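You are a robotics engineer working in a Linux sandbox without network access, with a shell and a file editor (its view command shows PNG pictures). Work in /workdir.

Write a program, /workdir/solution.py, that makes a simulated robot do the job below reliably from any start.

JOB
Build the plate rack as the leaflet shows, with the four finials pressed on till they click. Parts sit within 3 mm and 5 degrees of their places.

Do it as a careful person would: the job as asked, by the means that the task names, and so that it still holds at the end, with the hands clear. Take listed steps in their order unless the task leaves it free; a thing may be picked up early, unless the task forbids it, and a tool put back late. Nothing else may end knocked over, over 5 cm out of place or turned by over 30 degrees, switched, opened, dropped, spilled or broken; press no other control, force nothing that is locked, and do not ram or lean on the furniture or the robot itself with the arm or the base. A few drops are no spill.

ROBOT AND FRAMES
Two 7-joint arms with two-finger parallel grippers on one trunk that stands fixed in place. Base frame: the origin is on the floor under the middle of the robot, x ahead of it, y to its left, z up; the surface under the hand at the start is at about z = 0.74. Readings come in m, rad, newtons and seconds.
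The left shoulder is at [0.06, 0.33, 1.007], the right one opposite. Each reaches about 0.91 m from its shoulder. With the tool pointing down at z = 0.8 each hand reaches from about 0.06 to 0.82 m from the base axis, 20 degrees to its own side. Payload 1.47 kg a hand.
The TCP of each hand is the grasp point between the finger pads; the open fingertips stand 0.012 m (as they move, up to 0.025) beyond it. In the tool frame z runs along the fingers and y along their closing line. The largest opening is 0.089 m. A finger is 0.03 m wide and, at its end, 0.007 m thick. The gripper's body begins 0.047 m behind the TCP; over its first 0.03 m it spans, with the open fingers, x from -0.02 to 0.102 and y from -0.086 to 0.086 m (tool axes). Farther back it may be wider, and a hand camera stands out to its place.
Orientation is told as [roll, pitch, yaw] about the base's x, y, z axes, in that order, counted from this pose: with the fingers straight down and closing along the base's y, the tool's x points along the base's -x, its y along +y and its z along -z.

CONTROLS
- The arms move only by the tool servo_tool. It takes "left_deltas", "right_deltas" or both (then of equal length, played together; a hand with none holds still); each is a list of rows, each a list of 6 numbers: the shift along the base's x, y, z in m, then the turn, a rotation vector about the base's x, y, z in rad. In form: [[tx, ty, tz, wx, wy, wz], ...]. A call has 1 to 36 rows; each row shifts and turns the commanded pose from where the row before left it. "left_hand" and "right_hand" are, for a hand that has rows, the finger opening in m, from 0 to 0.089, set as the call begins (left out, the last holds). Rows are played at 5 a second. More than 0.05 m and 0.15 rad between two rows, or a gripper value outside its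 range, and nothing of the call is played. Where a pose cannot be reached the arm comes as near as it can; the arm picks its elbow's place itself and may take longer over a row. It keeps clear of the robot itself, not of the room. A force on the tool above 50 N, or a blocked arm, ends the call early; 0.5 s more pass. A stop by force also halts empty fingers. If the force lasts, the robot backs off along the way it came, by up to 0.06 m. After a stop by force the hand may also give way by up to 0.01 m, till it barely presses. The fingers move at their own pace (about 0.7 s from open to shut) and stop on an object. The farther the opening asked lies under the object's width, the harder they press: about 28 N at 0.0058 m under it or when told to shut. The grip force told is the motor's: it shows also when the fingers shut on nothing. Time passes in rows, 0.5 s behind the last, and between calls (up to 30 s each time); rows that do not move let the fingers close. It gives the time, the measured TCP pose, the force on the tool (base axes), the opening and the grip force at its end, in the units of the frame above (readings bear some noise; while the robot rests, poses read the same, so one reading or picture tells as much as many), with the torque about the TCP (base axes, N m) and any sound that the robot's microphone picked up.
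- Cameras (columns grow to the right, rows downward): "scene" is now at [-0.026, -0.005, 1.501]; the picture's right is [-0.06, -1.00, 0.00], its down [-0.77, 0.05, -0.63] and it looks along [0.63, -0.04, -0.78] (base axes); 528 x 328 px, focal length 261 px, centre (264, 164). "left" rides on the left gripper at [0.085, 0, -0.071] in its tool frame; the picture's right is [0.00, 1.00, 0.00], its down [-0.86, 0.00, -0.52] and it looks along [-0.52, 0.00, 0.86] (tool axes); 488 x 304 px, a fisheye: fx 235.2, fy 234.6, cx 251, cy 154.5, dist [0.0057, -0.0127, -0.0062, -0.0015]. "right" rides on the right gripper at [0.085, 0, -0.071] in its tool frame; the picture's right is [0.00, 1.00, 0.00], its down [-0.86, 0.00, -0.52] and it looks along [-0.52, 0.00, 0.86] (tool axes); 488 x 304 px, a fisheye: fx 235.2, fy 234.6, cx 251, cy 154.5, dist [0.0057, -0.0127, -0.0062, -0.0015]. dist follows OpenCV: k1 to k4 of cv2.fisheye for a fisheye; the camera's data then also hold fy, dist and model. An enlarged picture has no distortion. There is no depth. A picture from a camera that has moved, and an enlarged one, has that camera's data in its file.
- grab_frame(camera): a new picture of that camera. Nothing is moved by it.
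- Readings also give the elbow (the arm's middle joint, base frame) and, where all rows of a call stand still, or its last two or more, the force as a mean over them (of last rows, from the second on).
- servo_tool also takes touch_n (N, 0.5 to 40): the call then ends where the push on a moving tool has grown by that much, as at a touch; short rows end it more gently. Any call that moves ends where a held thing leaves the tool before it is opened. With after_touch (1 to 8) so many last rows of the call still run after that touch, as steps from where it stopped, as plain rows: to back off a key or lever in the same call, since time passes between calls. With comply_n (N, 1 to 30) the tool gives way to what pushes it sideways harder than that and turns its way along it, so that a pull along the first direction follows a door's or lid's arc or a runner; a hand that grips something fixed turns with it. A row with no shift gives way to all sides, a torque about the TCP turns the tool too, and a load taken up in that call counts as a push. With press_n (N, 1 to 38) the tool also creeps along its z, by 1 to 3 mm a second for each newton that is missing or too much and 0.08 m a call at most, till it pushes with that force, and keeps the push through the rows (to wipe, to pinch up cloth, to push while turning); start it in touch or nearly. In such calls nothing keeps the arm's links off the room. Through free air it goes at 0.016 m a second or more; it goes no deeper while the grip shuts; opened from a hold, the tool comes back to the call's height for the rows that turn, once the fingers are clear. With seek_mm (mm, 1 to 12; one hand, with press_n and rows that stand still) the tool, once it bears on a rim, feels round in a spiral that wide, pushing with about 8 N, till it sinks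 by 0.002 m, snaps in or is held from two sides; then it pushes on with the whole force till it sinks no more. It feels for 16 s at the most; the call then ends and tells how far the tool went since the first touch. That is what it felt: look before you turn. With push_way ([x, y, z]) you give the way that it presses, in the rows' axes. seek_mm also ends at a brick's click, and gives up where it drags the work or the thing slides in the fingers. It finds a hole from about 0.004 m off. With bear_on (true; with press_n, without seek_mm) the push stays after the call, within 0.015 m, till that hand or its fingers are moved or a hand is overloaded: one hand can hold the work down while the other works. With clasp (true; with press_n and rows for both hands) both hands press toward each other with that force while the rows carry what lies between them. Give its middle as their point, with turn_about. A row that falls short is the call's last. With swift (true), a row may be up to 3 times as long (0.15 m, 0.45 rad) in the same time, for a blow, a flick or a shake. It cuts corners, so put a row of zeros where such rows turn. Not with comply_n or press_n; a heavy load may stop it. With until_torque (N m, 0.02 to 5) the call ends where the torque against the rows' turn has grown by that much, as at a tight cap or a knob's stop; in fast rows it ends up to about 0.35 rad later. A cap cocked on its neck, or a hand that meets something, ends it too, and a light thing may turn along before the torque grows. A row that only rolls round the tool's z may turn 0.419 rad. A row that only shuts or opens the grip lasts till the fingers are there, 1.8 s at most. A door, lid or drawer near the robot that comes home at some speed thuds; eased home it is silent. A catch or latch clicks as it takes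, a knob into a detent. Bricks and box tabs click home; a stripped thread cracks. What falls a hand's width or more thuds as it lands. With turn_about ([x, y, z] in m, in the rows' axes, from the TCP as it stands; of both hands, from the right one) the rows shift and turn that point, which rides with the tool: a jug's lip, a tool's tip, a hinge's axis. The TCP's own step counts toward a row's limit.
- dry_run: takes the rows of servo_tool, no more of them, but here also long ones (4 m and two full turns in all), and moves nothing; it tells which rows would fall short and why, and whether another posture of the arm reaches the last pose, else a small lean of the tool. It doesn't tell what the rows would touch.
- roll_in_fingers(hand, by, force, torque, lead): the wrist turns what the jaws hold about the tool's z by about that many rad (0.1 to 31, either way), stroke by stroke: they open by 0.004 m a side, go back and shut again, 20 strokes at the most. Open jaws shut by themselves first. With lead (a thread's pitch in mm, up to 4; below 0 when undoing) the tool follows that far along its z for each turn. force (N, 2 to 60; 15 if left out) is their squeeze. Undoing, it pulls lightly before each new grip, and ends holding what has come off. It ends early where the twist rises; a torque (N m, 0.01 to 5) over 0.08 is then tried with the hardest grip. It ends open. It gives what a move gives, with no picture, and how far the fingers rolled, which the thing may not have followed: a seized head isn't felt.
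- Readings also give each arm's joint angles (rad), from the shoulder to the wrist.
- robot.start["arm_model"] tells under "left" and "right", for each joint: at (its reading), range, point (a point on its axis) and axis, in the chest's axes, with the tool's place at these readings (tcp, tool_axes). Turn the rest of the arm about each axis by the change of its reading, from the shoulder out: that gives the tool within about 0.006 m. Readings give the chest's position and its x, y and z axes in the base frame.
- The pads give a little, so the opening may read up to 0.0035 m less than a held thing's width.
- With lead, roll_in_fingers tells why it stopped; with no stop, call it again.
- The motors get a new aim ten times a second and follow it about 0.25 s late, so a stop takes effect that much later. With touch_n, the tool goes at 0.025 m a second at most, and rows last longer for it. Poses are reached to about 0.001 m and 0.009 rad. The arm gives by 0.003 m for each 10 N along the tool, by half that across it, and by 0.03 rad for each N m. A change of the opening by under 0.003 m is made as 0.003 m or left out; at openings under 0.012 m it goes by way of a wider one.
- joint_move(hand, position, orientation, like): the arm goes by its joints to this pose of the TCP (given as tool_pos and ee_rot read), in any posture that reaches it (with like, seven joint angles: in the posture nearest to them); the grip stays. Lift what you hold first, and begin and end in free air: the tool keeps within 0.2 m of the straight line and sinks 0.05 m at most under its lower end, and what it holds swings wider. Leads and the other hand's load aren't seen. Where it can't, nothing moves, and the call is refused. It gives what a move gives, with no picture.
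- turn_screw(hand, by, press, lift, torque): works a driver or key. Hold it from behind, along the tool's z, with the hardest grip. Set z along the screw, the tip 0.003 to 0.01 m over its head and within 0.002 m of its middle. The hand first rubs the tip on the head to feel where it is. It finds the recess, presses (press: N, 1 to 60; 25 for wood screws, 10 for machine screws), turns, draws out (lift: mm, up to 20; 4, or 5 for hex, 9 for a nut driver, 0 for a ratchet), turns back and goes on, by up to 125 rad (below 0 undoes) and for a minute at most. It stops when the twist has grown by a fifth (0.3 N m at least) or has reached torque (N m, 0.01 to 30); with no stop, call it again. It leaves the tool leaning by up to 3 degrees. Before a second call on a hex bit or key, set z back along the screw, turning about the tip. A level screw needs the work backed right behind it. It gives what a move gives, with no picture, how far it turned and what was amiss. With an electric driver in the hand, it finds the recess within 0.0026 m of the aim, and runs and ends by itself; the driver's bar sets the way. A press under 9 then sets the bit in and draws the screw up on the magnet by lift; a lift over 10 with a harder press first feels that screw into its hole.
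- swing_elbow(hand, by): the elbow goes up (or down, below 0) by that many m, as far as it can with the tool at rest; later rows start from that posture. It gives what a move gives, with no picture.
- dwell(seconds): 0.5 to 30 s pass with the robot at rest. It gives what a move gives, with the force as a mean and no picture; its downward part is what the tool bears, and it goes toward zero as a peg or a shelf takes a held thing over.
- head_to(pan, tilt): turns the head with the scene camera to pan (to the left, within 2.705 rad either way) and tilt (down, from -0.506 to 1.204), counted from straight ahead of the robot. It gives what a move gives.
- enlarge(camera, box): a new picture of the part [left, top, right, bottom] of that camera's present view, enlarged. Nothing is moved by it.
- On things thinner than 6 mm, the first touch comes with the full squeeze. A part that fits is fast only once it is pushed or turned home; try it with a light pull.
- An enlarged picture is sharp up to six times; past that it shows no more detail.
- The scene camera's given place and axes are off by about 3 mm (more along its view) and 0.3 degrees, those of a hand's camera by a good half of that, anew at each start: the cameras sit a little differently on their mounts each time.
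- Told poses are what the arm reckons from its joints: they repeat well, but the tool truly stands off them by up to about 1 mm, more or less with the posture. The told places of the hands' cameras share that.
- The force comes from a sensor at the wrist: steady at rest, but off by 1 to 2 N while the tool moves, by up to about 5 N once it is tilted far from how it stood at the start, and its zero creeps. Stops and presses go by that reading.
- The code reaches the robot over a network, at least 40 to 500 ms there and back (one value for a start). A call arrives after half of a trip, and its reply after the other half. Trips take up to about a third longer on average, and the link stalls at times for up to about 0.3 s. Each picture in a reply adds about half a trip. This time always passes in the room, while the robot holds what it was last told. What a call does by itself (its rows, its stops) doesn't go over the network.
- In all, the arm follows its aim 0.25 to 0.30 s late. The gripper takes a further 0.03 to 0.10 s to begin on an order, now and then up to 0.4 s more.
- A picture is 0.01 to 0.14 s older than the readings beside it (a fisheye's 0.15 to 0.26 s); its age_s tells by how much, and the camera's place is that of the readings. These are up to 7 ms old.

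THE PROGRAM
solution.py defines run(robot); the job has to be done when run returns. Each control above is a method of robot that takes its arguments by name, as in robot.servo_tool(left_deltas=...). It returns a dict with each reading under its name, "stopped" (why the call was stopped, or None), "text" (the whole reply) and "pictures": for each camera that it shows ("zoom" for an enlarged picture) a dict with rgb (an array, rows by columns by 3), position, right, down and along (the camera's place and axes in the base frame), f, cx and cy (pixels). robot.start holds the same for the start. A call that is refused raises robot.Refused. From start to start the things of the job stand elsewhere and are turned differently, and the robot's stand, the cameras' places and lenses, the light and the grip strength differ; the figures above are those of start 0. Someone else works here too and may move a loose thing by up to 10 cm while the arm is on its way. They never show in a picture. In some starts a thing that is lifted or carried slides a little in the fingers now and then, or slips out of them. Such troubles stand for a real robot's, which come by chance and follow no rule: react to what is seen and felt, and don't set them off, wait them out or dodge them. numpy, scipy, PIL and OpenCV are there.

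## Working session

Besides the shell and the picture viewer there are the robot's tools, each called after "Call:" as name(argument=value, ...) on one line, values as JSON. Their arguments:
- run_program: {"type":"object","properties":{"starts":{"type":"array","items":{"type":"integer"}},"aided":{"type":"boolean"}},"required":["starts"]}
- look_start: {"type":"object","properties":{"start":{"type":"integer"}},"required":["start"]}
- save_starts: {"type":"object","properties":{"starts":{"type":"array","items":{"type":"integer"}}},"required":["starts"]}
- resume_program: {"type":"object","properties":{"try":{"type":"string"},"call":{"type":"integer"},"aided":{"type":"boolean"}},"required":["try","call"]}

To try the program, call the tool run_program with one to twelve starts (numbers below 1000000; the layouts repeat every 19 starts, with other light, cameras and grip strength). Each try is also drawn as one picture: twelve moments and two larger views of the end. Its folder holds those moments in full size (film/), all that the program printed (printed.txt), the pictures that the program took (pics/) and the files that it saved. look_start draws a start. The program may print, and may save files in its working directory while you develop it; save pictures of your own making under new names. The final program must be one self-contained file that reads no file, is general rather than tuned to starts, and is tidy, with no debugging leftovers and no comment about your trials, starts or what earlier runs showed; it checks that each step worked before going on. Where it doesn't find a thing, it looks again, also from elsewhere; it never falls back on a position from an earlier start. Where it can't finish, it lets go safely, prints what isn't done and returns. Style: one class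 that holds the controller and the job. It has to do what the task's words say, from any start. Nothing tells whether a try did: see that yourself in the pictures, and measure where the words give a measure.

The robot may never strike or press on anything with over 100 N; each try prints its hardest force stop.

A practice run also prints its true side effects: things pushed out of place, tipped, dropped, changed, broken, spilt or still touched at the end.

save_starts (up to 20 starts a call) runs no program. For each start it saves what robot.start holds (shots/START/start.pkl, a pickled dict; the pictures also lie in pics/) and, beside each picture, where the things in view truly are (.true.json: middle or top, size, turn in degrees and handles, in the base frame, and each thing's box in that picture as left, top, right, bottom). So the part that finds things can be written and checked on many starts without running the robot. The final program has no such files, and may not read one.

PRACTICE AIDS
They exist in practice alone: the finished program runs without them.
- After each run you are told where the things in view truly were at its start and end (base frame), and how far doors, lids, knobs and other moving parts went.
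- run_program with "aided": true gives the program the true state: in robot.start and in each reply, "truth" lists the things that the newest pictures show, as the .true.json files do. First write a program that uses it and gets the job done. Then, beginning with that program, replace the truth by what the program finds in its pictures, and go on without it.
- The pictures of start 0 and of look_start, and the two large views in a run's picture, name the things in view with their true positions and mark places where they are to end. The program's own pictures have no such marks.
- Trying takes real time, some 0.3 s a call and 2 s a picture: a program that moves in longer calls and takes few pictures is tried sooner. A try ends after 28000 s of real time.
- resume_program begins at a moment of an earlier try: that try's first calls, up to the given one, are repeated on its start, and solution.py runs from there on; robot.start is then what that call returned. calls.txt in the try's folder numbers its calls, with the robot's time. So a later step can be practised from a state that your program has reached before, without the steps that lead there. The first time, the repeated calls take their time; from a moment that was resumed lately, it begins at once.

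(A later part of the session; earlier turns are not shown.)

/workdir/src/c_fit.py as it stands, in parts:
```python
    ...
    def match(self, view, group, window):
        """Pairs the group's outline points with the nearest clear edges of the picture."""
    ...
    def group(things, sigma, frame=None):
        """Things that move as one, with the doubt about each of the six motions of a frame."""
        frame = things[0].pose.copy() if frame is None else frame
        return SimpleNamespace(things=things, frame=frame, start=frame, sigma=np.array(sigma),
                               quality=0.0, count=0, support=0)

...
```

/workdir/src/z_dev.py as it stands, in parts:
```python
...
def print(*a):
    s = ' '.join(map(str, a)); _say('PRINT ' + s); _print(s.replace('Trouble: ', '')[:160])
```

```bash
cd /workdir; sed -n '510,670p' runs/028_start136/trace.txt | grep -v "^ *fit  " | cut -c1-190
```

```text
add_part dowel t=511
  pick dowel@[0.5069 0.2730 0.7464 y-89.9 l0.0] [0.6144 -0.0408 0.7484 y89.5 l0.0] plan(right c=0.01 o=0.033 w=0.013 take=[0.0017 -0.0012 0.1321 h143.4 t20.1]) t=511
    #307 r n13  [0.5055 0.2710 0.9283 h53.4 t19.8] F[0.8 0.1 0.5] o0.0329 j[0.6, 0.8, 0.5, 1.1, -0.5]  
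    check_part right dowel@[0.5069 0.2730 0.7464 y-89.9 l0.0] t=516
      fit ov053 dowel q0.99 n114 d[ 0.5 -0.1 -0.   2.4 -2.8 -0. ]
    #309 r n2  [0.5048 0.2700 0.9180 h53.5 t20.1] F[0.5 0.1 0.6] o0.0329 j[0.6, 0.8, 0.5, 1.1, -0.5]  
    #310 r n11 T3.5 [0.5051 0.2703 0.8779 h53.5 t20.1] F[0.7 0.  0.4] o0.0329 j[0.6, 0.9, 0.5, 1.2, -0.5]  
    #311 r n1  [0.5050 0.2703 0.8778 h53.5 t20.1] F[0.8 0.1 0.7] o0.0124 j[0.6, 0.9, 0.5, 1.2, -0.5]  
    TRUTH dowel [0.506 0.273 0.839] y-90 t0 [0.781, 0.897]
    #312 r n5  [0.5045 0.2699 0.9133 h53.5 t20.1] F[0.9 0.  0.4] o0.0124 j[0.6, 0.9, 0.5, 1.2, -0.5]  
  insert (0.0250,-0.0500,0.0080) t=524
    align  t=524
      TRUTH dowel [ 0.684 -0.041  0.934] y-116 t0 [0.876, 0.991]
      #313 r n17  [0.6815 -0.0422 1.0079 h27.8 t20.1] F[0.5 0.  0.2] o0.0124 j[0.1, 0.5, 0.5, 1.4, -0.3]  
      fit ov054 base q0.92 n932 d[-0.1 -0.3 -0.   0.   0.  -1.5] | dowel q0.97 n212 d[ 0.4 -0.2 -1.1  1.1  1.1  0.5]
      TRUTH dowel [ 0.615 -0.042  0.931] y-117 t0 [0.873, 0.989]
      #316 r n6  [0.6119 -0.0433 1.0068 h27.7 t20.1] F[0.3 0.  0.3] o0.0124 j[0.0, 0.3, 0.5, 1.7, -0.2]  
      fit ov055 base q0.87 n1200 d[-0.3 -0.2 -0.   0.   0.   1.2] | dowel q0.79 n212 d[ 0.  -0.2  0.1 -5.3  0.1 -1.9]
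      TRUTH dowel [ 0.615 -0.041  0.926] y-117 t0 [0.868, 0.984]
      #319 r n3  [0.6123 -0.0431 1.0019 h27.7 t20.1] F[ 0.4 -0.2  0.3] o0.0124 j[0.0, 0.3, 0.5, 1.7, -0.2]  
      =[0.6121 -0.0423 0.8787 h27.5 t20.1]
    TRUTH dowel [ 0.615 -0.041  0.917] y-118 t0 [0.859, 0.975]
    WORD stopped in row 8 (right hand): the force on the tool changed by as much as was asked; the commanded pose now lies on the row's line, as far along as t
    #320 r n8 T4.0 [0.6120 -0.0428 0.9929 h27.6 t20.2] F[1. 0. 1.] o0.0124 j[0.0, 0.3, 0.5, 1.8, -0.2] STOP 8 (righttouch 
    #321 r n2  [0.6129 -0.0425 0.9928 h27.7 t20.1] F[ 0.6 -1.1  3.9] o0.0124 j[0.0, 0.3, 0.5, 1.8, -0.2]  
    #322 r n2  [0.6129 -0.0422 0.9927 h27.2 t20.1] F[ 0.7 -0.6  7.3] o0.0124 j[0.0, 0.3, 0.5, 1.8, -0.2]  
    #323 r n2  [0.6125 -0.0422 0.9926 h27.2 t19.9] F[ 0.4 -0.2  0.8] o0.0124 j[0.0, 0.3, 0.5, 1.8, -0.2]  
    TRUTH rail [ 0.615 -0.067  0.864] y90 t1 [0.854, 0.874]
    #324 r n4  [0.6122 -0.0437 1.0021 h27.6 t19.9] F[ 0.2 -0.2 -0.6] o0.0124 j[0.0, 0.3, 0.5, 1.7, -0.2]  
    align  t=542
      TRUTH dowel [ 0.681 -0.04   0.931] y-116 t5 [0.873, 0.989]
      TRUTH dowel [ 0.673 -0.085  0.817] y-115 t6 [0.759, 0.875]
      TRUTH dowel [ 0.675 -0.135  0.814] y-119 t6 [0.756, 0.872]
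      TRUTH rail [ 0.677 -0.063  0.868] y93 t6 [0.85, 0.887]
      #325 r n6  [0.6822 -0.0433 1.0071 h27.7 t20.0] F[ 0.5 -0.1 -0.4] o0.0124 j[0.1, 0.5, 0.5, 1.4, -0.3]  
      fit ov056 base q0.66 n932 d[ 0.3  0.7  0.  -0.   0.   1.1] | dowel q0.28 n213 d[ 0.6  0.   0.9  2.8 15.4  1. ]
      fit ov057 base q0.66 n932 d[-0.1  0.4 -0.  -0.   0.   0.5] | dowel q0.38 n220 d[-2.1 -0.3  3.7  7.2 17.2  2.8]
PRINT Trouble: the dowel in the hand and the rack cannot be made out.
recover  t=544
  TRUTH dowel [ 0.68  -0.04   0.962] y-116 t5 [0.904, 1.02]
  TRUTH dowel [ 0.673 -0.085  0.848] y-115 t6 [0.789, 0.906]
  TRUTH dowel [ 0.675 -0.135  0.844] y-119 t6 [0.786, 0.902]
  TRUTH rail [ 0.676 -0.063  0.898] y92 t6 [0.88, 0.917]
  #328 r n5  [0.6816 -0.0439 1.0378 h27.7 t20.1] F[ 0.7  0.2 -0.7] o0.0124 j[0.1, 0.5, 0.5, 1.3, -0.2]  
  survey  t=548
    TRUTH post [ 0.606 -0.198  0.815] y-121 t10 [0.748, 0.883]
    TRUTH dowel [ 0.254 -0.558  0.975] y-172 t9 [0.917, 1.033]
    TRUTH dowel [ 0.234 -0.585  0.857] y-172 t10 [0.799, 0.915]
    TRUTH dowel [ 0.195 -0.614  0.849] y-175 t12 [0.791, 0.907]
    TRUTH rail [ 0.244 -0.572  0.91 ] y37 t11 [0.877, 0.942]
    #329 r n20  [0.2504 -0.5600 1.0503 h-28.8 t-0.1] F[ 1.  -0.3 -0.3] o0.0127 j[-0.6, -0.6, -0.2, 2.3, -0.1]  
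    things base@[0.5638 -0.0652 0.7404 y89.6 l0.0] holder@[0.5551 0.2501 0.7404 y-89.9 l0.0] strip@[0.5804 -0.3968 0.7479 y2.4 l0.6] strip@[0.5808 -0.4848 0.7462 y165.6 l3.5] finial@[0.7036 
add_part dowel t=553
  insert (0.0250,-0.0500,0.0080) t=553
    align  t=553
      TRUTH dowel [ 0.693 -0.039  0.932] y-117 t8 [0.873, 0.99]
      TRUTH dowel [ 0.709 -0.085  0.819] y-117 t8 [0.761, 0.877]
      TRUTH dowel [ 0.711 -0.134  0.816] y-120 t9 [0.758, 0.875]
      TRUTH rail [ 0.702 -0.063  0.869] y91 t9 [0.852, 0.886]
      #337 r n21  [0.6824 -0.0415 1.0077 h27.3 t20.0] F[ 0.7  0.1 -0.3] o0.0124 j[0.1, 0.5, 0.5, 1.4, -0.3]  
      fit ov058 base q0.70 n942 d[-0.1  0.3  0.   0.   0.  -1.7] | dowel q0.57 n219 d[  2.8   0.   -0.1 -20.7 -50.9  -7.4]
      fit ov059 base q0.70 n941 d[ 0.3  0.3  0.   0.   0.  -1.9] | dowel q0.52 n209 d[  5.7   0.2  -1.8 -16.1 -66.3  -5.6]
      TRUTH dowel [ 0.691 -0.038  0.928] y-117 t11 [0.87, 0.986]
      TRUTH dowel [ 0.712 -0.08   0.814] y-117 t12 [0.756, 0.873]
      TRUTH dowel [ 0.713 -0.128  0.81 ] y-120 t13 [0.752, 0.868]
      TRUTH rail [ 0.703 -0.059  0.865] y91 t12 [0.841, 0.889]
      #340 r n3  [0.6768 -0.0440 1.0036 h27.2 t23.6] F[ 0.2  0.4 -0.5] o0.0124 j[0.0, 0.4, 0.5, 1.5, -0.2]  
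      fit ov060 base q0.70 n924 d[-0.1 -0.2  0.  -0.   0.  -0.2] | dowel q0.72 n202 d[  0.7   0.   -0.6 -18.   89.8  -8. ]
      TRUTH dowel [ 0.686 -0.04   0.927] y-117 t6 [0.869, 0.985]
      TRUTH dowel [ 0.698 -0.083  0.812] y-117 t7 [0.754, 0.87]
      TRUTH dowel [ 0.699 -0.132  0.808] y-121 t8 [0.75, 0.867]
      TRUTH rail [ 0.693 -0.062  0.863] y91 t7 [0.843, 0.884]
      #343 r n3  [0.6788 -0.0441 1.0032 h27.1 t18.8] F[ 0.6  0.  -0.2] o0.0124 j[0.1, 0.5, 0.5, 1.4, -0.2]  
      fit ov061 base q0.71 n962 d[ 0.  -0.3  0.   0.   0.  -0.2] | dowel q0.93 n194 d[ -3.8  -0.    3.8 -15.   92.4  -5.1]
      TRUTH dowel [ 0.714 -0.04   0.931] y-117 t1 [0.874, 0.989]
      TRUTH dowel [ 0.714 -0.085  0.817] y-119 t3 [0.759, 0.875]
      TRUTH dowel [ 0.714 -0.134  0.814] y-123 t5 [0.755, 0.872]
      TRUTH rail [ 0.715 -0.063  0.868] y89 t4 [0.85, 0.886]
      #346 r n3  [0.7134 -0.0424 1.0083 h27.3 t13.5] F[ 0.5 -0.5  0. ] o0.0124 j[0.2, 0.8, 0.4, 0.9, -0.3]  
      fit ov062 base q0.72 n912 d[-0.4 -0.3 -0.   0.   0.  -0.3] | dowel q0.87 n201 d[-2.7 -0.2  1.5  2.2 22.6  0.6]
      TRUTH post [0.614 0.061 0.814] y-102 t2 [0.748, 0.881]
      TRUTH post [ 0.607 -0.191  0.815] y-124 t6 [0.747, 0.882]
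      TRUTH dowel [ 0.616 -0.039  0.934] y-118 t1 [0.876, 0.992]
      TRUTH dowel [ 0.618 -0.086  0.821] y-116 t1 [0.763, 0.879]
      TRUTH dowel [ 0.62  -0.135  0.82 ] y-119 t3 [0.762, 0.878]
      TRUTH rail [ 0.617 -0.063  0.871] y92 t2 [0.859, 0.884]
      #349 r n7  [0.6161 -0.0415 1.0108 h27.2 t12.0] F[0.4 0.1 0.8] o0.0124 j[0.1, 0.4, 0.5, 1.5, -0.2]  
      fit ov063 base q0.60 n1235 d[-0.8  1.   0.  -0.   0.   0.5] | dowel q0.90 n213 d[ 0.2 -0.1  0.3 11.2  0.7  1.8]
      TRUTH dowel [ 0.617 -0.089  0.82 ] y-116 t1 [0.762, 0.877]
      TRUTH dowel [ 0.619 -0.138  0.82 ] y-119 t1 [0.762, 0.878]
      #352 r n3  [0.6140 -0.0415 1.0073 h27.3 t12.2] F[0.3 0.4 3.6] o0.0124 j[0.1, 0.4, 0.5, 1.5, -0.2]  
      TRUTH dowel [ 0.62  -0.141  0.821] y-120 t1 [0.763, 0.879]
      TRUTH rail [ 0.616 -0.066  0.868] y92 t2 [0.856, 0.881]
      #353 r n3  [0.6148 -0.0439 1.0063 h27.2 t12.2] F[0.2 1.1 4.5] o0.0124 j[0.1, 0.4, 0.5, 1.5, -0.2]  
      =[0.6142 -0.0438 0.8815 h27.4 t12.1]
    TRUTH dowel [ 0.615 -0.041  0.926] y-118 t2 [0.869, 0.984]
    TRUTH dowel [ 0.619 -0.142  0.823] y-120 t3 [0.765, 0.881]
    TRUTH rail [ 0.617 -0.065  0.867] y91 t5 [0.847, 0.886]
    WORD stopped in row 6 (right hand): the force on the tool changed by as much as was asked; the commanded pose now lies on the row's line, as far along as t
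    #354 r n8 T4.0 [0.6152 -0.0439 1.0032 h27.3 t12.5] F[0.4 0.6 2.4] o0.0124 j[0.1, 0.4, 0.5, 1.6, -0.2] STOP 6 (righttouch 
    #355 r n2  [0.6135 -0.0443 1.0032 h27.3 t12.0] F[0.3 0.8 4.8] o0.0124 j[0.1, 0.4, 0.5, 1.6, -0.2]  
    #356 r n2  [0.6148 -0.0434 1.0029 h27.3 t12.1] F[0.2 0.4 6.9] o0.0124 j[0.1, 0.4, 0.5, 1.5, -0.2]  
    #357 r n2  [0.6148 -0.0437 1.0028 h27.8 t12.3] F[ 0.4  0.  10.6] o0.0124 j[0.1, 0.4, 0.5, 1.6, -0.2]  
    #358 r n3  [0.6155 -0.0446 1.0032 h27.8 t12.2] F[0.2 0.1 1.8] o0.0124 j[0.1, 0.4, 0.5, 1.5, -0.2]  
    TRUTH dowel [ 0.615 -0.04   0.929] y-118 t2 [0.871, 0.987]
    TRUTH dowel [ 0.619 -0.142  0.826] y-120 t3 [0.768, 0.884]
    #359 r n3  [0.6142 -0.0435 1.0058 h27.3 t12.3] F[ 0.5 -0.2  0. ] o0.0124 j[0.1, 0.4, 0.5, 1.5, -0.2]  
    align  t=589
      TRUTH post [0.628 0.052 0.822] y-72 t13 [0.754, 0.89]
      TRUTH dowel [ 0.709 -0.038  0.934] y-118 t8 [0.876, 0.992]
      TRUTH dowel [ 0.73  -0.065  0.82 ] y-79 t9 [0.761, 0.878]
      TRUTH dowel [ 0.762 -0.105  0.815] y-83 t6 [0.757, 0.873]
      TRUTH rail [ 0.719 -0.051  0.87 ] y129 t5 [0.85, 0.891]
      #360 r n7  [0.7140 -0.0443 1.0106 h27.5 t11.9] F[-0.1  0.1 -0.4] o0.0124 j[0.2, 0.8, 0.4, 0.8, -0.3]  
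      fit ov064 base q0.64 n926 d[ 0.5 -0.9 -0.   0.   0.   0.4] | dowel q0.31 n217 d[ -0.5  -0.1  -1.6   3.5 118.3   0.8]
      fit ov065 base q0.64 n928 d[ 0.4 -1.1 -0.   0.   0.   0.3] | dowel q0.33 n207 d[ -0.9  -0.2  -8.2   3.  146.7   0.7]
PRINT Trouble: the dowel in the hand and the rack cannot be made out.
recover  t=591
  TRUTH post [0.627 0.051 0.817] y-76 t14 [0.749, 0.886]
  TRUTH dowel [ 0.702 -0.041  0.963] y-118 t8 [0.905, 1.022]
  TRUTH dowel [ 0.723 -0.068  0.849] y-79 t9 [0.791, 0.908]
  TRUTH dowel [ 0.755 -0.109  0.844] y-83 t6 [0.786, 0.903]
  TRUTH rail [ 0.712 -0.054  0.9  ] y129 t5 [0.88, 0.921]
  #363 r n5  [0.7071 -0.0471 1.0403 h27.5 t12.0] F[ 0.7 -0.3 -0.2] o0.0124 j[0.2, 0.8, 0.4, 0.8, -0.3]  
  survey  t=595
    TRUTH post [ 0.606 -0.183  0.815] y-124 t11 [0.748, 0.883]
    TRUTH dowel [ 0.652 -0.085  0.857] y-82 t68 [0.828, 0.887]
    TRUTH dowel [ 0.589 -0.166  0.798] y-66 t68 [0.771, 0.825]
    TRUTH dowel [ 0.619 -0.205  0.779] y-64 t68 [0.751, 0.807]
    TRUTH rail [ 0.616 -0.128  0.825] y129 t67 [0.757, 0.894]
    #364 r n20  [0.5419 -0.2326 1.0436 h6.9 t7.8] F[ 0.  -0.4  0.8] o0.0 j[-0.2, -0.1, 0.3, 1.9, 0.1] STOP 7 (right hand): the held thing left the tool 
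PRINT Trouble: a dowel slipped out of the fingers.
recover  t=597
  TRUTH dowel [ 0.655 -0.052  0.774] y-48 t92 [0.764, 0.785]
  TRUTH dowel [ 0.6   -0.158  0.776] y-53 t90 [0.767, 0.785]
  TRUTH dowel [ 0.634 -0.198  0.777] y-49 t92 [0.767, 0.788]
  TRUTH rail [ 0.623 -0.109  0.776] y131 t90 [0.762, 0.79]
  #365 r n5  [0.5420 -0.2324 1.0734 h6.9 t7.7] F[ 0.6 -0.6  1.1] o0.0 j[-0.2, -0.1, 0.3, 1.8, 0.0]  
  survey  t=599
    #366 r n14  [0.2498 -0.5601 1.0501 h-28.5 t-0.1] F[ 0.5 -0.3  1. ] o0.0 j[-0.6, -0.6, -0.2, 2.4, -0.1]  
    things base@[0.5639 -0.0653 0.7404 y89.6 l0.0] holder@[0.5551 0.2502 0.7404 y-89.9 l0.0] strip@[0.5805 -0.3968 0.7479 y2.4 l0.6] strip@[0.5808 -0.4848 0.7462 y165.6 l3.5] finial@[0.7036 
add_part dowel t=602
  hunt dowel t=602
```

View /workdir/runs/028_start136/film.png

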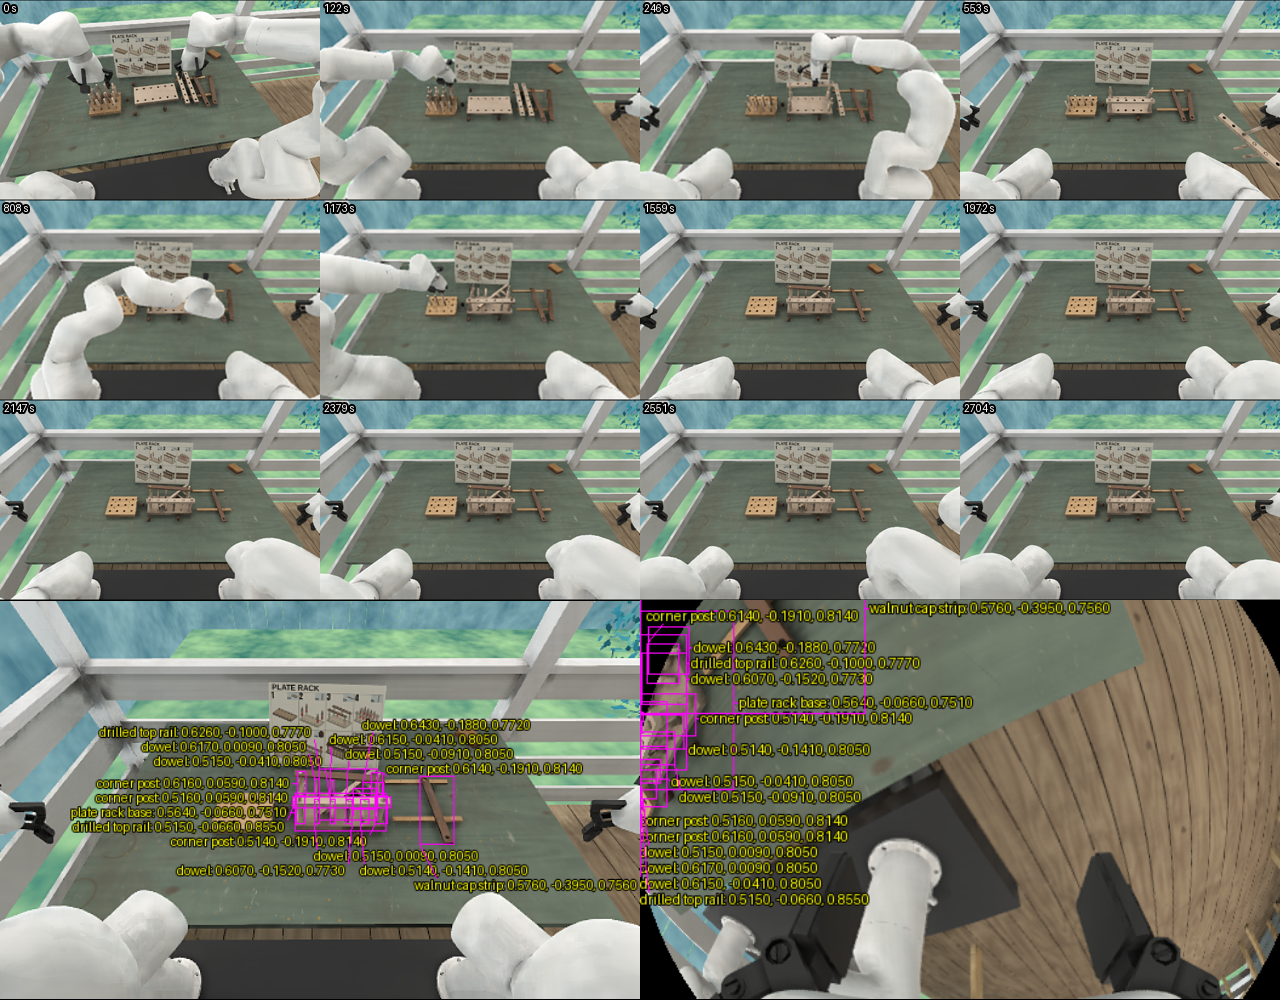

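```bash
cd /workdir; cat > dep2.py <<'E'
import glob,re,numpy as np,sys
rows=[]
for f in sorted(glob.glob('runs/02[0-9]_start*/trace.txt')):
    L=open(f).read().split('\n'); kind=None
    for i,l in enumerate(L):
        m=re.match(r'\s*pick (\w+)@',l)
        if m: kind=m.group(1)
        m=re.match(r'\s+=\[(\S+) (\S+) (\S+) h',l)
        if m and kind=='dowel':
            z=float(m.group(3)); calls=[]; foot=None; again=False
            for k in L[i+1:i+60]:
                if re.match(r'\s*(press_home|check_seat|tamp|PRINT)',k): break
                if re.match(r'\s*align',k): again=True; break
                t=re.match(r'\s*TRUTH dowel .*\[(\S+), (\S+)\]$',k)
                if t and not calls: foot=float(t.group(1))
                c=re.match(r'\s*#\d+ (\w) n\d+ \S* *\[(\S+) (\S+) (\S+) .*F\[ *(\S+) +(\S+) +(\S+) *\]',k)
                if c: calls.append((float(c.group(4)),float(c.group(7)),c.group(1)))
            if calls: rows.append((f[5:17],i,1000*(z+.115-calls[0][0]),again,foot,calls[0][2],[(round(1000*(z+.115-a),1),b) for a,b,_ in calls[:6]]))
d=np.array([r[2] for r in rows]); print(len(d),np.percentile(d,[0,1,5,25,50,75,95,100]).round(1))
for h in 'lr':
    d=np.array([r[2] for r in rows if r[5]==h]); print(h,len(d),np.percentile(d,[0,1,5,25,50,75,95,100]).round(1))
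for r in rows:
    if r[2]<1.7 or r[3]: print(r[0],r[1],round(r[2],1),r[3:])
E
python3 dep2.py
```

```text
329 [-6.7  1.6  2.1  2.7  3.1  3.4  4.   6. ]
l 297 [1.4 1.8 2.2 2.7 3.1 3.4 3.9 5.8]
r 32 [-6.7 -4.4  1.2  2.7  3.   3.3  4.   6. ]
025_start103 441 1.6 (False, 0.86, 'r', [(1.6, 1.1), (1.7, 4.4), (1.7, 7.6), (1.9, 10.8), (1.9, 12.8), (3.6, 14.1)])
025_start105 798 1.4 (False, 0.859, 'l', [(1.4, 0.7), (1.4, 4.9), (1.5, 8.4), (1.9, 11.9), (2.3, 15.4), (3.9, 16.1)])
027_start124 517 1.7 (False, 0.859, 'l', [(1.7, 1.1), (1.8, 4.2), (2.9, 6.5), (4.1, 8.1), (5.0, 9.9), (6.6, 11.4)])
028_start136 529 0.8 (True, 0.859, 'r', [(0.8, 1.0), (0.9, 3.9), (1.0, 7.3), (1.1, 0.8), (-8.4, -0.6)])
028_start136 612 -6.7 (True, 0.765, 'r', [(-6.7, 2.4), (-6.7, 4.8), (-6.4, 6.9), (-6.3, 10.6), (-6.7, 1.8), (-9.3, 0.0)])
```

```bash
cd /workdir; grep -n PRINT runs/028_start133/trace.txt; n=$(grep -n "finial does not sit" runs/028_start133/trace.txt | head -1 | cut -d: -f1); sed -n "$((n-42)),$((n+32))p" runs/028_start133/trace.txt | cut -c1-170
```

```text
117:PRINT Trouble: the fingers did not close on a finial.
852:PRINT Trouble: the dowel does not go down.
1479:PRINT Trouble: a strip slipped out of the fingers.
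1561:PRINT Trouble: a strip slipped out of the fingers.
1745:PRINT Trouble: the finial does not sit in its place.
1813:PRINT Trouble: the finial does not sit in its place.
1851:PRINT The rack is built.
1852:PRINT real 2509 cpu 141 MB 377
        #1124 r n2  [0.5860 -0.1232 0.9271 h21.2 t0.2] F[0.4 0.2 4. ] o0.0 j[0.8, 0.4, -0.5, 1.7, 0.2]  
        #1125 r n2  [0.5859 -0.1238 0.9267 h21.2 t0.6] F[0.1 0.7 8. ] o0.0 j[0.8, 0.4, -0.5, 1.7, 0.2]  
        #1126 r n2  [0.5861 -0.1234 0.9266 h21.2 t0.8] F[-0.2  0.1 11.8] o0.0 j[0.8, 0.4, -0.5, 1.7, 0.2]  
        #1127 r n2  [0.5858 -0.1235 0.9265 h21.2 t0.6] F[ 0.   0.1 14.3] o0.0 j[0.8, 0.4, -0.5, 1.7, 0.2]  
        SOUND heard: snap
        #1128 r n2  [0.5853 -0.1236 0.9253 h21.2 t0.5] F[-0.2  0.6 17. ] o0.0 j[0.8, 0.4, -0.5, 1.7, 0.2]  
        #1129 r n4  [0.5857 -0.1236 0.9258 h21.2 t0.5] F[-0.1  0.5  2.2] o0.0 j[0.8, 0.4, -0.5, 1.7, 0.2]  
        #1130 r n3  [0.5860 -0.1244 0.9366 h21.2 t0.4] F[ 0.3  0.2 -0.7] o0.0 j[0.8, 0.4, -0.5, 1.7, 0.2]  
    check_seat finial@[0.5843 -0.1238 0.8710 y90.3 l0.0] t=1589
      fit ov181 base q0.85 n922 d[-0.   0.4 -0.   0.  -0.  -0.4]
      fit ov182 finial q0.90 n55 d[ 0.   0.  -0.7 -0.3  0.5 -0. ]
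add_part finial t=1589
  pick finial@[0.5246 0.0621 0.7400 y-0.0 l0.0] [0.6825 0.1268 0.8709 y90.3 l0.0] plan(right c=0.81 o=0.045 w=0.025 take=[-0.0070 -0.0059 0.0312 h40.2 t45.8]) t=1589
    #1133 r n17  [0.5181 0.0565 0.8204 h40.0 t46.0] F[ 0.5  0.1 -0.5] o0.044 j[0.7, 0.5, 0.0, 2.3, 0.0]  
    check_part right finial@[0.5246 0.0621 0.7400 y-0.0 l0.0] t=1597
      fit ov183 finial q0.98 n54 d[-0.3  0.7 -0.  -0.  -0.  -0. ]
    #1135 r n2  [0.5180 0.0568 0.8115 h40.0 t46.0] F[ 0.2 -0.2 -0.3] o0.044 j[0.7, 0.5, 0.0, 2.3, 0.0]  
    #1136 r n11 T3.5 [0.5180 0.0572 0.7707 h40.0 t46.0] F[ 0.6  0.3 -0.3] o0.044 j[0.7, 0.7, 0.0, 2.3, 0.0]  
    #1137 r n1  [0.5180 0.0572 0.7707 h40.0 t46.0] F[ 0.7  0.1 -0.3] o0.0249 j[0.7, 0.7, 0.0, 2.3, 0.0]  
    #1138 r n5  [0.5180 0.0571 0.8054 h40.0 t46.0] F[ 0.5  0.  -0.8] o0.0249 j[0.7, 0.6, 0.0, 2.3, 0.0]  
  insert (0.1250,-0.0500,0.1310) t=1604
    align  t=1604
      #1139 r n14  [0.6766 0.1215 0.9243 h35.9 t45.9] F[ 0.7  0.  -0.4] o0.0249 j[0.6, 0.7, -0.0, 1.6, 0.0]  
      fit ov184 base q0.91 n389 d[-0.6 -0.6 -0.   0.  -0.   1.6] | finial q1.00 n46 d[-1.  -0.3  0.6 -0.1  1.7  0.2]
      #1142 r n3  [0.6773 0.1216 0.9202 h35.9 t45.9] F[ 0.4 -0.2 -0.2] o0.0249 j[0.6, 0.7, -0.0, 1.6, 0.0]  
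      =[0.6764 0.1213 0.9028 h36.2 t45.9]
    #1143 r n7 T4.0 [0.6774 0.1216 0.9061 h35.9 t45.9] F[ 0.   0.1 -0.3] o0.0249 j[0.6, 0.7, -0.0, 1.6, 0.0]  
    #1144 r n2  [0.6762 0.1215 0.9031 h35.9 t45.9] F[ 0.5  0.1 -0.3] o0.0249 j[0.6, 0.7, -0.0, 1.6, 0.0]  
    #1145 r n2  [0.6761 0.1213 0.9029 h36.5 t46.1] F[0.6 0.6 2.1] o0.0249 j[0.6, 0.7, 0.0, 1.6, 0.0]  
    #1146 r n2  [0.6767 0.1218 0.9028 h36.4 t46.2] F[-0.4 -0.7  5.1] o0.0249 j[0.6, 0.7, 0.0, 1.6, 0.0]  
    #1147 r n2  [0.6766 0.1215 0.9028 h35.9 t46.2] F[-0.7  0.3  6.3] o0.0249 j[0.6, 0.7, -0.0, 1.6, 0.0]  
    #1148 r n2  [0.6769 0.1215 0.9026 h36.5 t46.1] F[-0.4 -0.1  8.7] o0.0249 j[0.6, 0.7, 0.0, 1.6, 0.0]  
    #1149 r n2  [0.6763 0.1214 0.9027 h36.1 t46.2] F[0.4 0.4 9.9] o0.0249 j[0.6, 0.7, -0.0, 1.6, 0.0]  
    #1150 r n2  [0.6768 0.1218 0.9026 h36.0 t46.3] F[-0.3 -0.5 11.9] o0.0249 j[0.7, 0.7, -0.0, 1.6, 0.0]  
    SOUND heard: snap
    #1151 r n2  [0.6765 0.1217 0.9019 h36.4 t45.7] F[ 0.  -0.5 13.7] o0.0249 j[0.6, 0.7, 0.0, 1.6, 0.0]  
    #1152 r n4  [0.6766 0.1215 0.9020 h36.0 t45.7] F[ 0.2 -0.2  1.7] o0.0249 j[0.6, 0.7, -0.0, 1.6, 0.0]  
    #1153 r n1  [0.6765 0.1215 0.9017 h36.0 t45.7] F[ 0.5 -0.1 -0.3] o0.0339 j[0.6, 0.7, -0.0, 1.6, 0.0]  
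    #1154 r n5  [0.6767 0.1215 0.9314 h36.0 t45.7] F[ 0.6  0.  -0.6] o0.0339 j[0.6, 0.7, -0.0, 1.6, 0.0]  
    check_seat finial@[0.6829 0.1263 0.8709 y90.4 l0.0] t=1624
      fit ov185 base q0.92 n242 d[ 0.1 -0.1  0.   0.  -0.   2.2]
      fit ov186 finial q0.95 n48 d[ 0.   0.   3.4 -0.   0.1  0. ]
PRINT Trouble: the finial does not sit in its place.
recover  t=1624
  #1157 r n11  [0.6769 0.1216 1.0097 h36.0 t45.7] F[ 0.8  0.1 -0.7] o0.0339 j[0.6, 0.6, -0.0, 1.5, 0.0]  
  survey  t=1628
    #1158 r n23  [0.2501 -0.5610 1.0499 h-28.5 t0.3] F[ 0.3  0.4 -0.3] o0.0339 j[0.2, -0.9, -0.7, 2.3, -0.5]  
    fit  base q0.90 n1670 d[-0.1 -2.6 -0.  -0.  -0.  -2.9]
    fit  holder q0.99 n346 d[-0.  0. -0.  0. -0.  0.]
    fit  batten q0.92 n413 d[ 0.1 -0.3  0.  -0.  -0.   0.4]
    fit  finial q0.99 n87 d[-0.  -0.1 -0.   0.   0.   0. ]
    things base@[0.6365 0.0009 0.7399 y90.4 l0.0] holder@[0.6568 0.3002 0.7400 y-89.9 l0.0] finial@[0.5295 -0.1377 0.7400 y0.0 l0.0]
add_part finial t=1633
  finish finial@[0.6857 0.1263 0.8744 y90.4 l0.0] t=1633
    scout [0.6857 0.1263 0.8894] 0.1000 t=1633
      #1167 r n24  [0.6620 0.1070 1.0457 h36.1 t28.9] F[ 0.4  0.1 -0.7] o0.0885 j[0.7, 0.6, -0.1, 1.2, 0.1]  
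      #1169 r n23  [0.2500 -0.5609 1.0499 h-28.8 t-0.3] F[ 0.1  0.7 -0.8] o0.0885 j[0.2, -0.9, -0.7, 2.3, -0.5]  
      #1170 l n20  [0.7026 0.1190 1.0476 h-17.9 t11.3] F[ 0.1  0.4 -0.4] o0.0888 j[0.3, 0.6, -0.0, 1.1, 0.0]  
      fit ov187 base q0.87 n1395 d[ 0.2  3.  -0.   0.  -0.  -1.4]
      =(ns,ns,ns)
    fit ov188 finial q0.90 n115 d[ 0.   0.  -1.8  0.2  0.5  0. ]
    press_home finial@[0.6828 0.1265 0.8726 y90.3 l0.0] t=1651
      tamp finial@[0.6828 0.1265 0.8726 y90.3 l0.0] t=1651
        #1172 l n5  [0.6827 0.1262 0.9329 h-18.2 t0.1] F[-0.3  0.  -0.2] o0.0 j[0.3, 0.7, -0.0, 1.2, 0.0]  
        #1173 l n2 T3.0 [0.6828 0.1260 0.9259 h-18.2 t0.1] F[-0.1 -0.1 -0.4] o0.0 j[0.3, 0.7, -0.0, 1.2, 0.0]  
        #1174 l n2  [0.6835 0.1265 0.9256 h-18.3 t0.3] F[-0.4 -0.6  3.6] o0.0 j[0.3, 0.7, -0.0, 1.2, 0.0]  
        #1175 l n2  [0.6832 0.1258 0.9255 h-18.2 t0.2] F[-0.6  0.3  6.5] o0.0 j[0.3, 0.7, -0.0, 1.2, 0.0]  
        #1176 l n2  [0.6831 0.1259 0.9254 h-18.2 t0.4] F[-0.6  0.4  9. ] o0.0 j[0.3, 0.7, -0.0, 1.2, 0.0]  
        #1177 l n2  [0.6834 0.1260 0.9254 h-18.2 t0.1] F[-0.8  0.1 12.5] o0.0 j[0.3, 0.7, -0.0, 1.2, 0.0]  
        #1178 l n2  [0.6833 0.1258 0.9253 h-18.2 t0.4] F[-0.8  0.4 15.6] o0.0 j[0.3, 0.7, -0.0, 1.2, 0.0]  
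        #1179 l n2  [0.6828 0.1260 0.9253 h-18.2 t0.6] F[-0.3  0.2 17.6] o0.0 j[0.3, 0.7, -0.0, 1.2, 0.0]  
        #1180 l n2  [0.6834 0.1260 0.9253 h-18.1 t0.3] F[-0.8  0.4 21. ] o0.0 j[0.3, 0.7, -0.0, 1.2, 0.0]  
        #1181 l n2  [0.6831 0.1258 0.9252 h-18.1 t0.4] F[-0.6  0.6 23. ] o0.0 j[0.3, 0.7, -0.0, 1.2, 0.0]  
        #1182 l n2  [0.6833 0.1261 0.9252 h-18.1 t0.1] F[-0.6  0.3 25.2] o0.0 j[0.3, 0.7, -0.0, 1.2, 0.0]  
        #1183 l n2  [0.6831 0.1259 0.9252 h-18.6 t0.1] F[-0.5  0.5 28.3] o0.0 j[0.4, 0.7, -0.1, 1.2, 0.1]  
```

```bash
cd /workdir; sed -n '104,135p' runs/028_start133/trace.txt | cut -c1-230; n=$(grep -n "cannot be made out" runs/028_start130/trace.txt | head -1 | cut -d: -f1); sed -n "$((n-26)),$((n+4))p" runs/028_start130/trace.txt | cut -c1-170
```

```text
make_room  t=63
  choose_site  t=63
    =[0.6355 0.0174 0.7400 y90.7 l0.0]
  shift_aside finial@[0.8140 0.0287 0.7400 y-0.0 l0.0] t=63
    pick finial@[0.8140 0.0287 0.7400 y-0.0 l0.0] [0.4833 0.0000 0.7400 y0.0 l0.0] plan(left c=0.67 o=0.045 w=0.025 take=[-0.0063 0.0025 0.0319 h-21.8 t34.4]) t=63
      #37 l n24  [0.8078 0.0297 0.8227 h-21.4 t34.5] F[0.2 0.7 0.7] o0.0445 j[0.4, 1.0, -0.0, 1.2, 0.0]  
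      #38 l n3  [0.8082 0.0317 0.8220 h-21.9 t34.5] F[0.  0.5 0.5] o0.0445 j[0.4, 1.0, 0.0, 1.2, 0.0]  
      check_part left finial@[0.8140 0.0287 0.7400 y-0.0 l0.0] t=84
        fit ov008 finial q0.77 n77 d[ 0.9 -0.3 -0.  -0.  -0.  -0. ]
      #40 l n2  [0.8095 0.0315 0.8122 h-21.9 t34.6] F[-0.1  0.7  0.4] o0.0445 j[0.4, 1.0, 0.0, 1.1, 0.0]  
      #41 l n11 T3.5 [0.8094 0.0312 0.7719 h-21.9 t34.5] F[0.3 0.6 0.4] o0.0445 j[0.4, 1.1, 0.0, 1.1, 0.0]  
      #42 l n1  [0.8096 0.0315 0.7721 h-21.9 t34.4] F[0.2 0.7 0.3] o0.0 j[0.4, 1.1, -0.0, 1.1, -0.0]  
      #43 l n1  [0.8096 0.0316 0.7720 h-21.9 t34.4] F[0.  0.9 0.2] o0.0445 j[0.4, 1.1, -0.0, 1.1, -0.0]  
PRINT Trouble: the fingers did not close on a finial.
recover  t=90
  #44 l n23  [0.8092 0.0314 1.0088 h-21.9 t34.4] F[0.1 0.7 0.4] o0.0445 j[0.4, 0.8, 0.0, 0.9, -0.0]  
  survey  t=95
    #45 l n22  [0.2488 0.5592 1.0517 h28.5 t-0.1] F[-0.2  0.2 -0.1] o0.0445 j[-0.1, -0.8, -0.5, 2.3, -0.4]  
    fit  base q1.00 n528 d[ 0.  -0.1 -0.  -0.  -0.  -0.1]
    fit  holder q0.90 n1401 d[-0.1  0.2 -0.   0.  -0.   0.1]
    fit  batten q0.89 n248 d[-0.  -0.3  0.  -0.   0.  -0.1]
    fit  rail q0.99 n411 d[0.  0.5 0.  0.  0.  0.1]
    fit  rail q0.99 n535 d[ 0.1 -0.7  0.  -0.  -0.  -0.3]
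    fit  strip q0.95 n200 d[ 0.3 -0.3 -0.  -0.   0.  -0.1]
    fit  strip q0.92 n199 d[ 0.2 -0.6  0.   0.  -0.  -0.5]
    fit  finial q0.87 n85 d[ 0.1 -0.1 -0.  -0.   0.   0. ]
    fit  finial q0.87 n52 d[-0.1 -0.  -0.  -0.  -0.  -0. ]
    fit  finial q0.73 n31 d[ 0.  -0.1 -0.   0.  -0.   0. ]
    things base@[0.6956 0.0024 0.7400 y90.7 l0.0] holder@[0.6559 0.2999 0.7400 y-90.0 l0.0] rail@[0.7173 -0.2814 0.7489 y0.0 l0.4] rail@[0.7171 -0.2230 0.7489 y0.0 l0.4] strip@[0.7197 -0.3275 0.7488 y1.0 l0.6] strip@[0.7451 -0.428
make_room  t=100
  hunt finial t=100
    scout [0.815  0.0283 0.76  ] 0.2000 t=100
      fit ov050 base q0.87 n712 d[-0.2  0.3 -0.   0.   0.  -2. ]
      =(ns,ns,ns)
    find_stray (ns,ns,ns) dowel [0.5428 0.318  0.7631] 0.0975 0.6500 t=390
      fit ov051 dowel q0.98 n299 d[-2.5  2.5 -0.8 15.7 36.  -0. ]
      fit ov052 dowel q0.98 n267 d[ -2.4  -2.4   0.7  15.4 -35.6   0. ]
      =dowel@[0.5967 0.3059 0.7781 h-24.3 t-70.0]
    settle dowel@[0.5967 0.3059 0.7781 h-24.3 t-70.0] (ns,ns,ns) t=390
      lay_flat dowel@[0.4890 0.3298 0.7458 y-81.8 l73.7] (ns,ns,ns) t=390
        fit ov053 dowel q0.98 n267 d[-0.1 -0.   0.  -0.  -0.   0.1]
        fit ov054 dowel q0.66 n236 d[  1.4  -1.3   0.    0.    0.  -17.6]
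    =True
  pick dowel@[0.4890 0.3298 0.7458 y-81.8 l73.7] [0.5141 0.0166 0.7482 y90.0 l0.0] plan(left c=1.69 o=0.033 w=0.013 take=[-0.0188 -0.0139 0.0564 h36.5 t63.0]) t=390
    #196 l n8  [0.5347 0.3198 0.8345 h-12.6 t-10.6] F[ 0.4  0.6 -0.1] o0.0328 j[-0.1, 0.3, 0.1, 2.0, -0.1]  
    check_part left dowel@[0.4890 0.3298 0.7458 y-81.8 l73.7] t=400
      fit ov055 dowel q0.99 n137 d[ 0.4 -0.1  0.   0.   0.   1. ]
    #199 l n2  [0.5351 0.3201 0.8246 h-12.6 t-10.6] F[ 0.4  0.4 -0.1] o0.0328 j[-0.1, 0.3, 0.1, 2.0, -0.1]  
    #200 l n11 T3.5 [0.5354 0.3198 0.7842 h-12.6 t-10.6] F[ 0.5  0.6 -0.2] o0.0328 j[-0.1, 0.4, 0.1, 2.0, -0.1]  
    #201 l n1  [0.5352 0.3199 0.7841 h-12.6 t-10.6] F[ 0.6  0.5 -0.1] o0.0125 j[-0.1, 0.4, 0.1, 2.0, -0.1]  
    TRUTH dowel [0.543 0.318 0.797] y-99 t106 [0.773, 0.82]
    #202 l n5  [0.5356 0.3199 0.8192 h-12.6 t-10.6] F[ 0.5  0.4 -0.5] o0.0125 j[-0.1, 0.4, 0.1, 2.0, -0.1]  
  insert (-0.0750,0.0500,0.0080) t=408
    align  t=408
      TRUTH dowel [ 0.513 -0.083  0.934] y-66 t180 [0.877, 0.992]
      #203 l n20  [0.4899 -0.0879 0.9333 h10.4 t63.3] F[ 0.1  0.6 -0.2] o0.0125 j[0.4, 0.5, 0.8, 2.0, -1.6]  
      fit ov056 base q0.42 n303 d[ 0.1 -0.8 -0.   0.   0.   3.9] | dowel q0.76 n121 d[ 0.9 -0.1 -0.3 -1.2 -2.1 -2.4]
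      fit ov057 base q0.41 n303 d[ 0.1 -0.9 -0.   0.   0.   3.8] | dowel q0.75 n119 d[ 2.2 -0.  -1.  -1.2 -6.5 -2.5]
PRINT Trouble: the dowel in the hand and the rack cannot be made out.
recover  t=413
  TRUTH dowel [ 0.513 -0.083  1.011] y-66 t180 [0.953, 1.068]
  #206 l n10  [0.4899 -0.0870 1.0096 h10.4 t63.3] F[ 0.3  0.2 -0.3] o0.0125 j[0.3, 0.3, 0.9, 1.9, -1.5]  
  survey  t=417
```

```bash
cd /workdir; sed -n '135,200p' runs/028_start133/trace.txt | grep -v "^ *fit ov" | cut -c1-200 | head -30
```

```text
    scout [0.815  0.0283 0.76  ] 0.2000 t=100
      #54 r n23  [0.7660 0.0062 1.0315 h25.4 t34.2] F[ 0.3 -0.1 -0.2] o0.0888 j[0.0, 0.8, 0.7, 1.1, -0.7]  
      #56 r n22  [0.2500 -0.5602 1.0495 h-28.2 t0.1] F[ 0.1  0.4 -0.3] o0.0888 j[-0.9, -0.6, 0.0, 2.4, 0.0]  
      #57 l n22  [0.7660 0.0461 1.0341 h-21.6 t34.3] F[0.3 0.6 0.3] o0.0888 j[0.4, 0.6, 0.0, 1.3, -0.0]  
      =(ns,ns,ns)
    find_stray (ns,ns,ns) finial [0.815  0.0283 0.76  ] 0.2500 0.5500 t=120
      =finial@[0.7896 -0.0188 0.7407 y-0.0 l0.7]
    scout [ 0.7895 -0.019   0.7557] 0.0550 t=120
      #59 l n21  [0.2486 0.5590 1.0492 h28.7 t0.2] F[-0.3  0.   0. ] o0.0888 j[-0.1, -0.8, -0.5, 2.3, -0.4]  
      #61 l n23  [0.7655 -0.0106 1.0313 h-25.6 t29.0] F[0.2 0.9 0.1] o0.0888 j[0.4, 0.8, 0.1, 0.9, -0.0]  
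      #63 l n22  [0.2488 0.5592 1.0489 h28.6 t-0.1] F[ 0.   0.1 -0.1] o0.0888 j[-0.1, -0.8, -0.5, 2.3, -0.4]  
      #64 r n22  [0.7652 -0.0300 1.0324 h23.1 t28.3] F[ 0.4  0.1 -0.2] o0.0888 j[0.0, 0.8, 0.8, 1.0, -0.7]  
      =(ns,ns,ns)
    find_stray (ns,ns,ns) finial [ 0.7895 -0.019   0.7557] 0.0550 0.6500 t=143
      =finial@[0.7914 -0.0190 0.7389 y-0.0 l4.7]
    settle finial@[0.7914 -0.0190 0.7389 y-0.0 l4.7] (ns,ns,ns) t=143
    =True
  choose_site  t=143
    =[0.6329 0.0025 0.7400 y90.6 l0.0]
  shift_aside finial@[0.7902 -0.0192 0.7400 y0.0 l0.0] t=143
    pick finial@[0.7902 -0.0192 0.7400 y0.0 l0.0] [0.4833 -0.0300 0.7400 y0.0 l0.0] plan(right c=0.70 o=0.045 w=0.025 take=[-0.0068 -0.0001 0.0319 h0.6 t34.4]) t=143
      #66 r n8  [0.7826 -0.0192 0.8222 h0.8 t34.7] F[ 0.3  0.  -0.1] o0.044 j[0.2, 1.0, 0.4, 1.2, -1.0]  
      check_part right finial@[0.7902 -0.0192 0.7400 y0.0 l0.0] t=151
      #68 r n2  [0.7826 -0.0182 0.8122 h0.8 t34.7] F[ 0.2  0.4 -0.3] o0.044 j[0.2, 1.0, 0.4, 1.2, -1.0]  
      #69 r n11 T3.5 [0.7831 -0.0183 0.7721 h0.8 t34.7] F[ 0.1  0.2 -0.1] o0.044 j[0.2, 1.1, 0.3, 1.1, -1.0]  
      #70 r n1  [0.7832 -0.0184 0.7723 h0.8 t34.7] F[0.4 0.2 0.3] o0.0249 j[0.2, 1.1, 0.3, 1.1, -1.0]  
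      #71 r n5  [0.7823 -0.0184 0.8071 h0.8 t34.7] F[ 0.3  0.  -0.3] o0.0249 j[0.2, 1.0, 0.4, 1.2, -1.0]  
    set_down [0.4833 -0.0300 0.7400 y0.0 l0.0] t=158
      #72 r n12  [0.4771 -0.0334 0.7974 h35.5 t34.9] F[ 0.3  0.4 -0.5] o0.0249 j[-0.0, 0.4, 0.5, 2.2, -2.2]  
      #75 r n3  [0.4771 -0.0337 0.7944 h35.5 t35.3] F[ 0.   0.1 -0.3] o0.0249 j[-0.0, 0.4, 0.5, 2.2, -2.2]  
```

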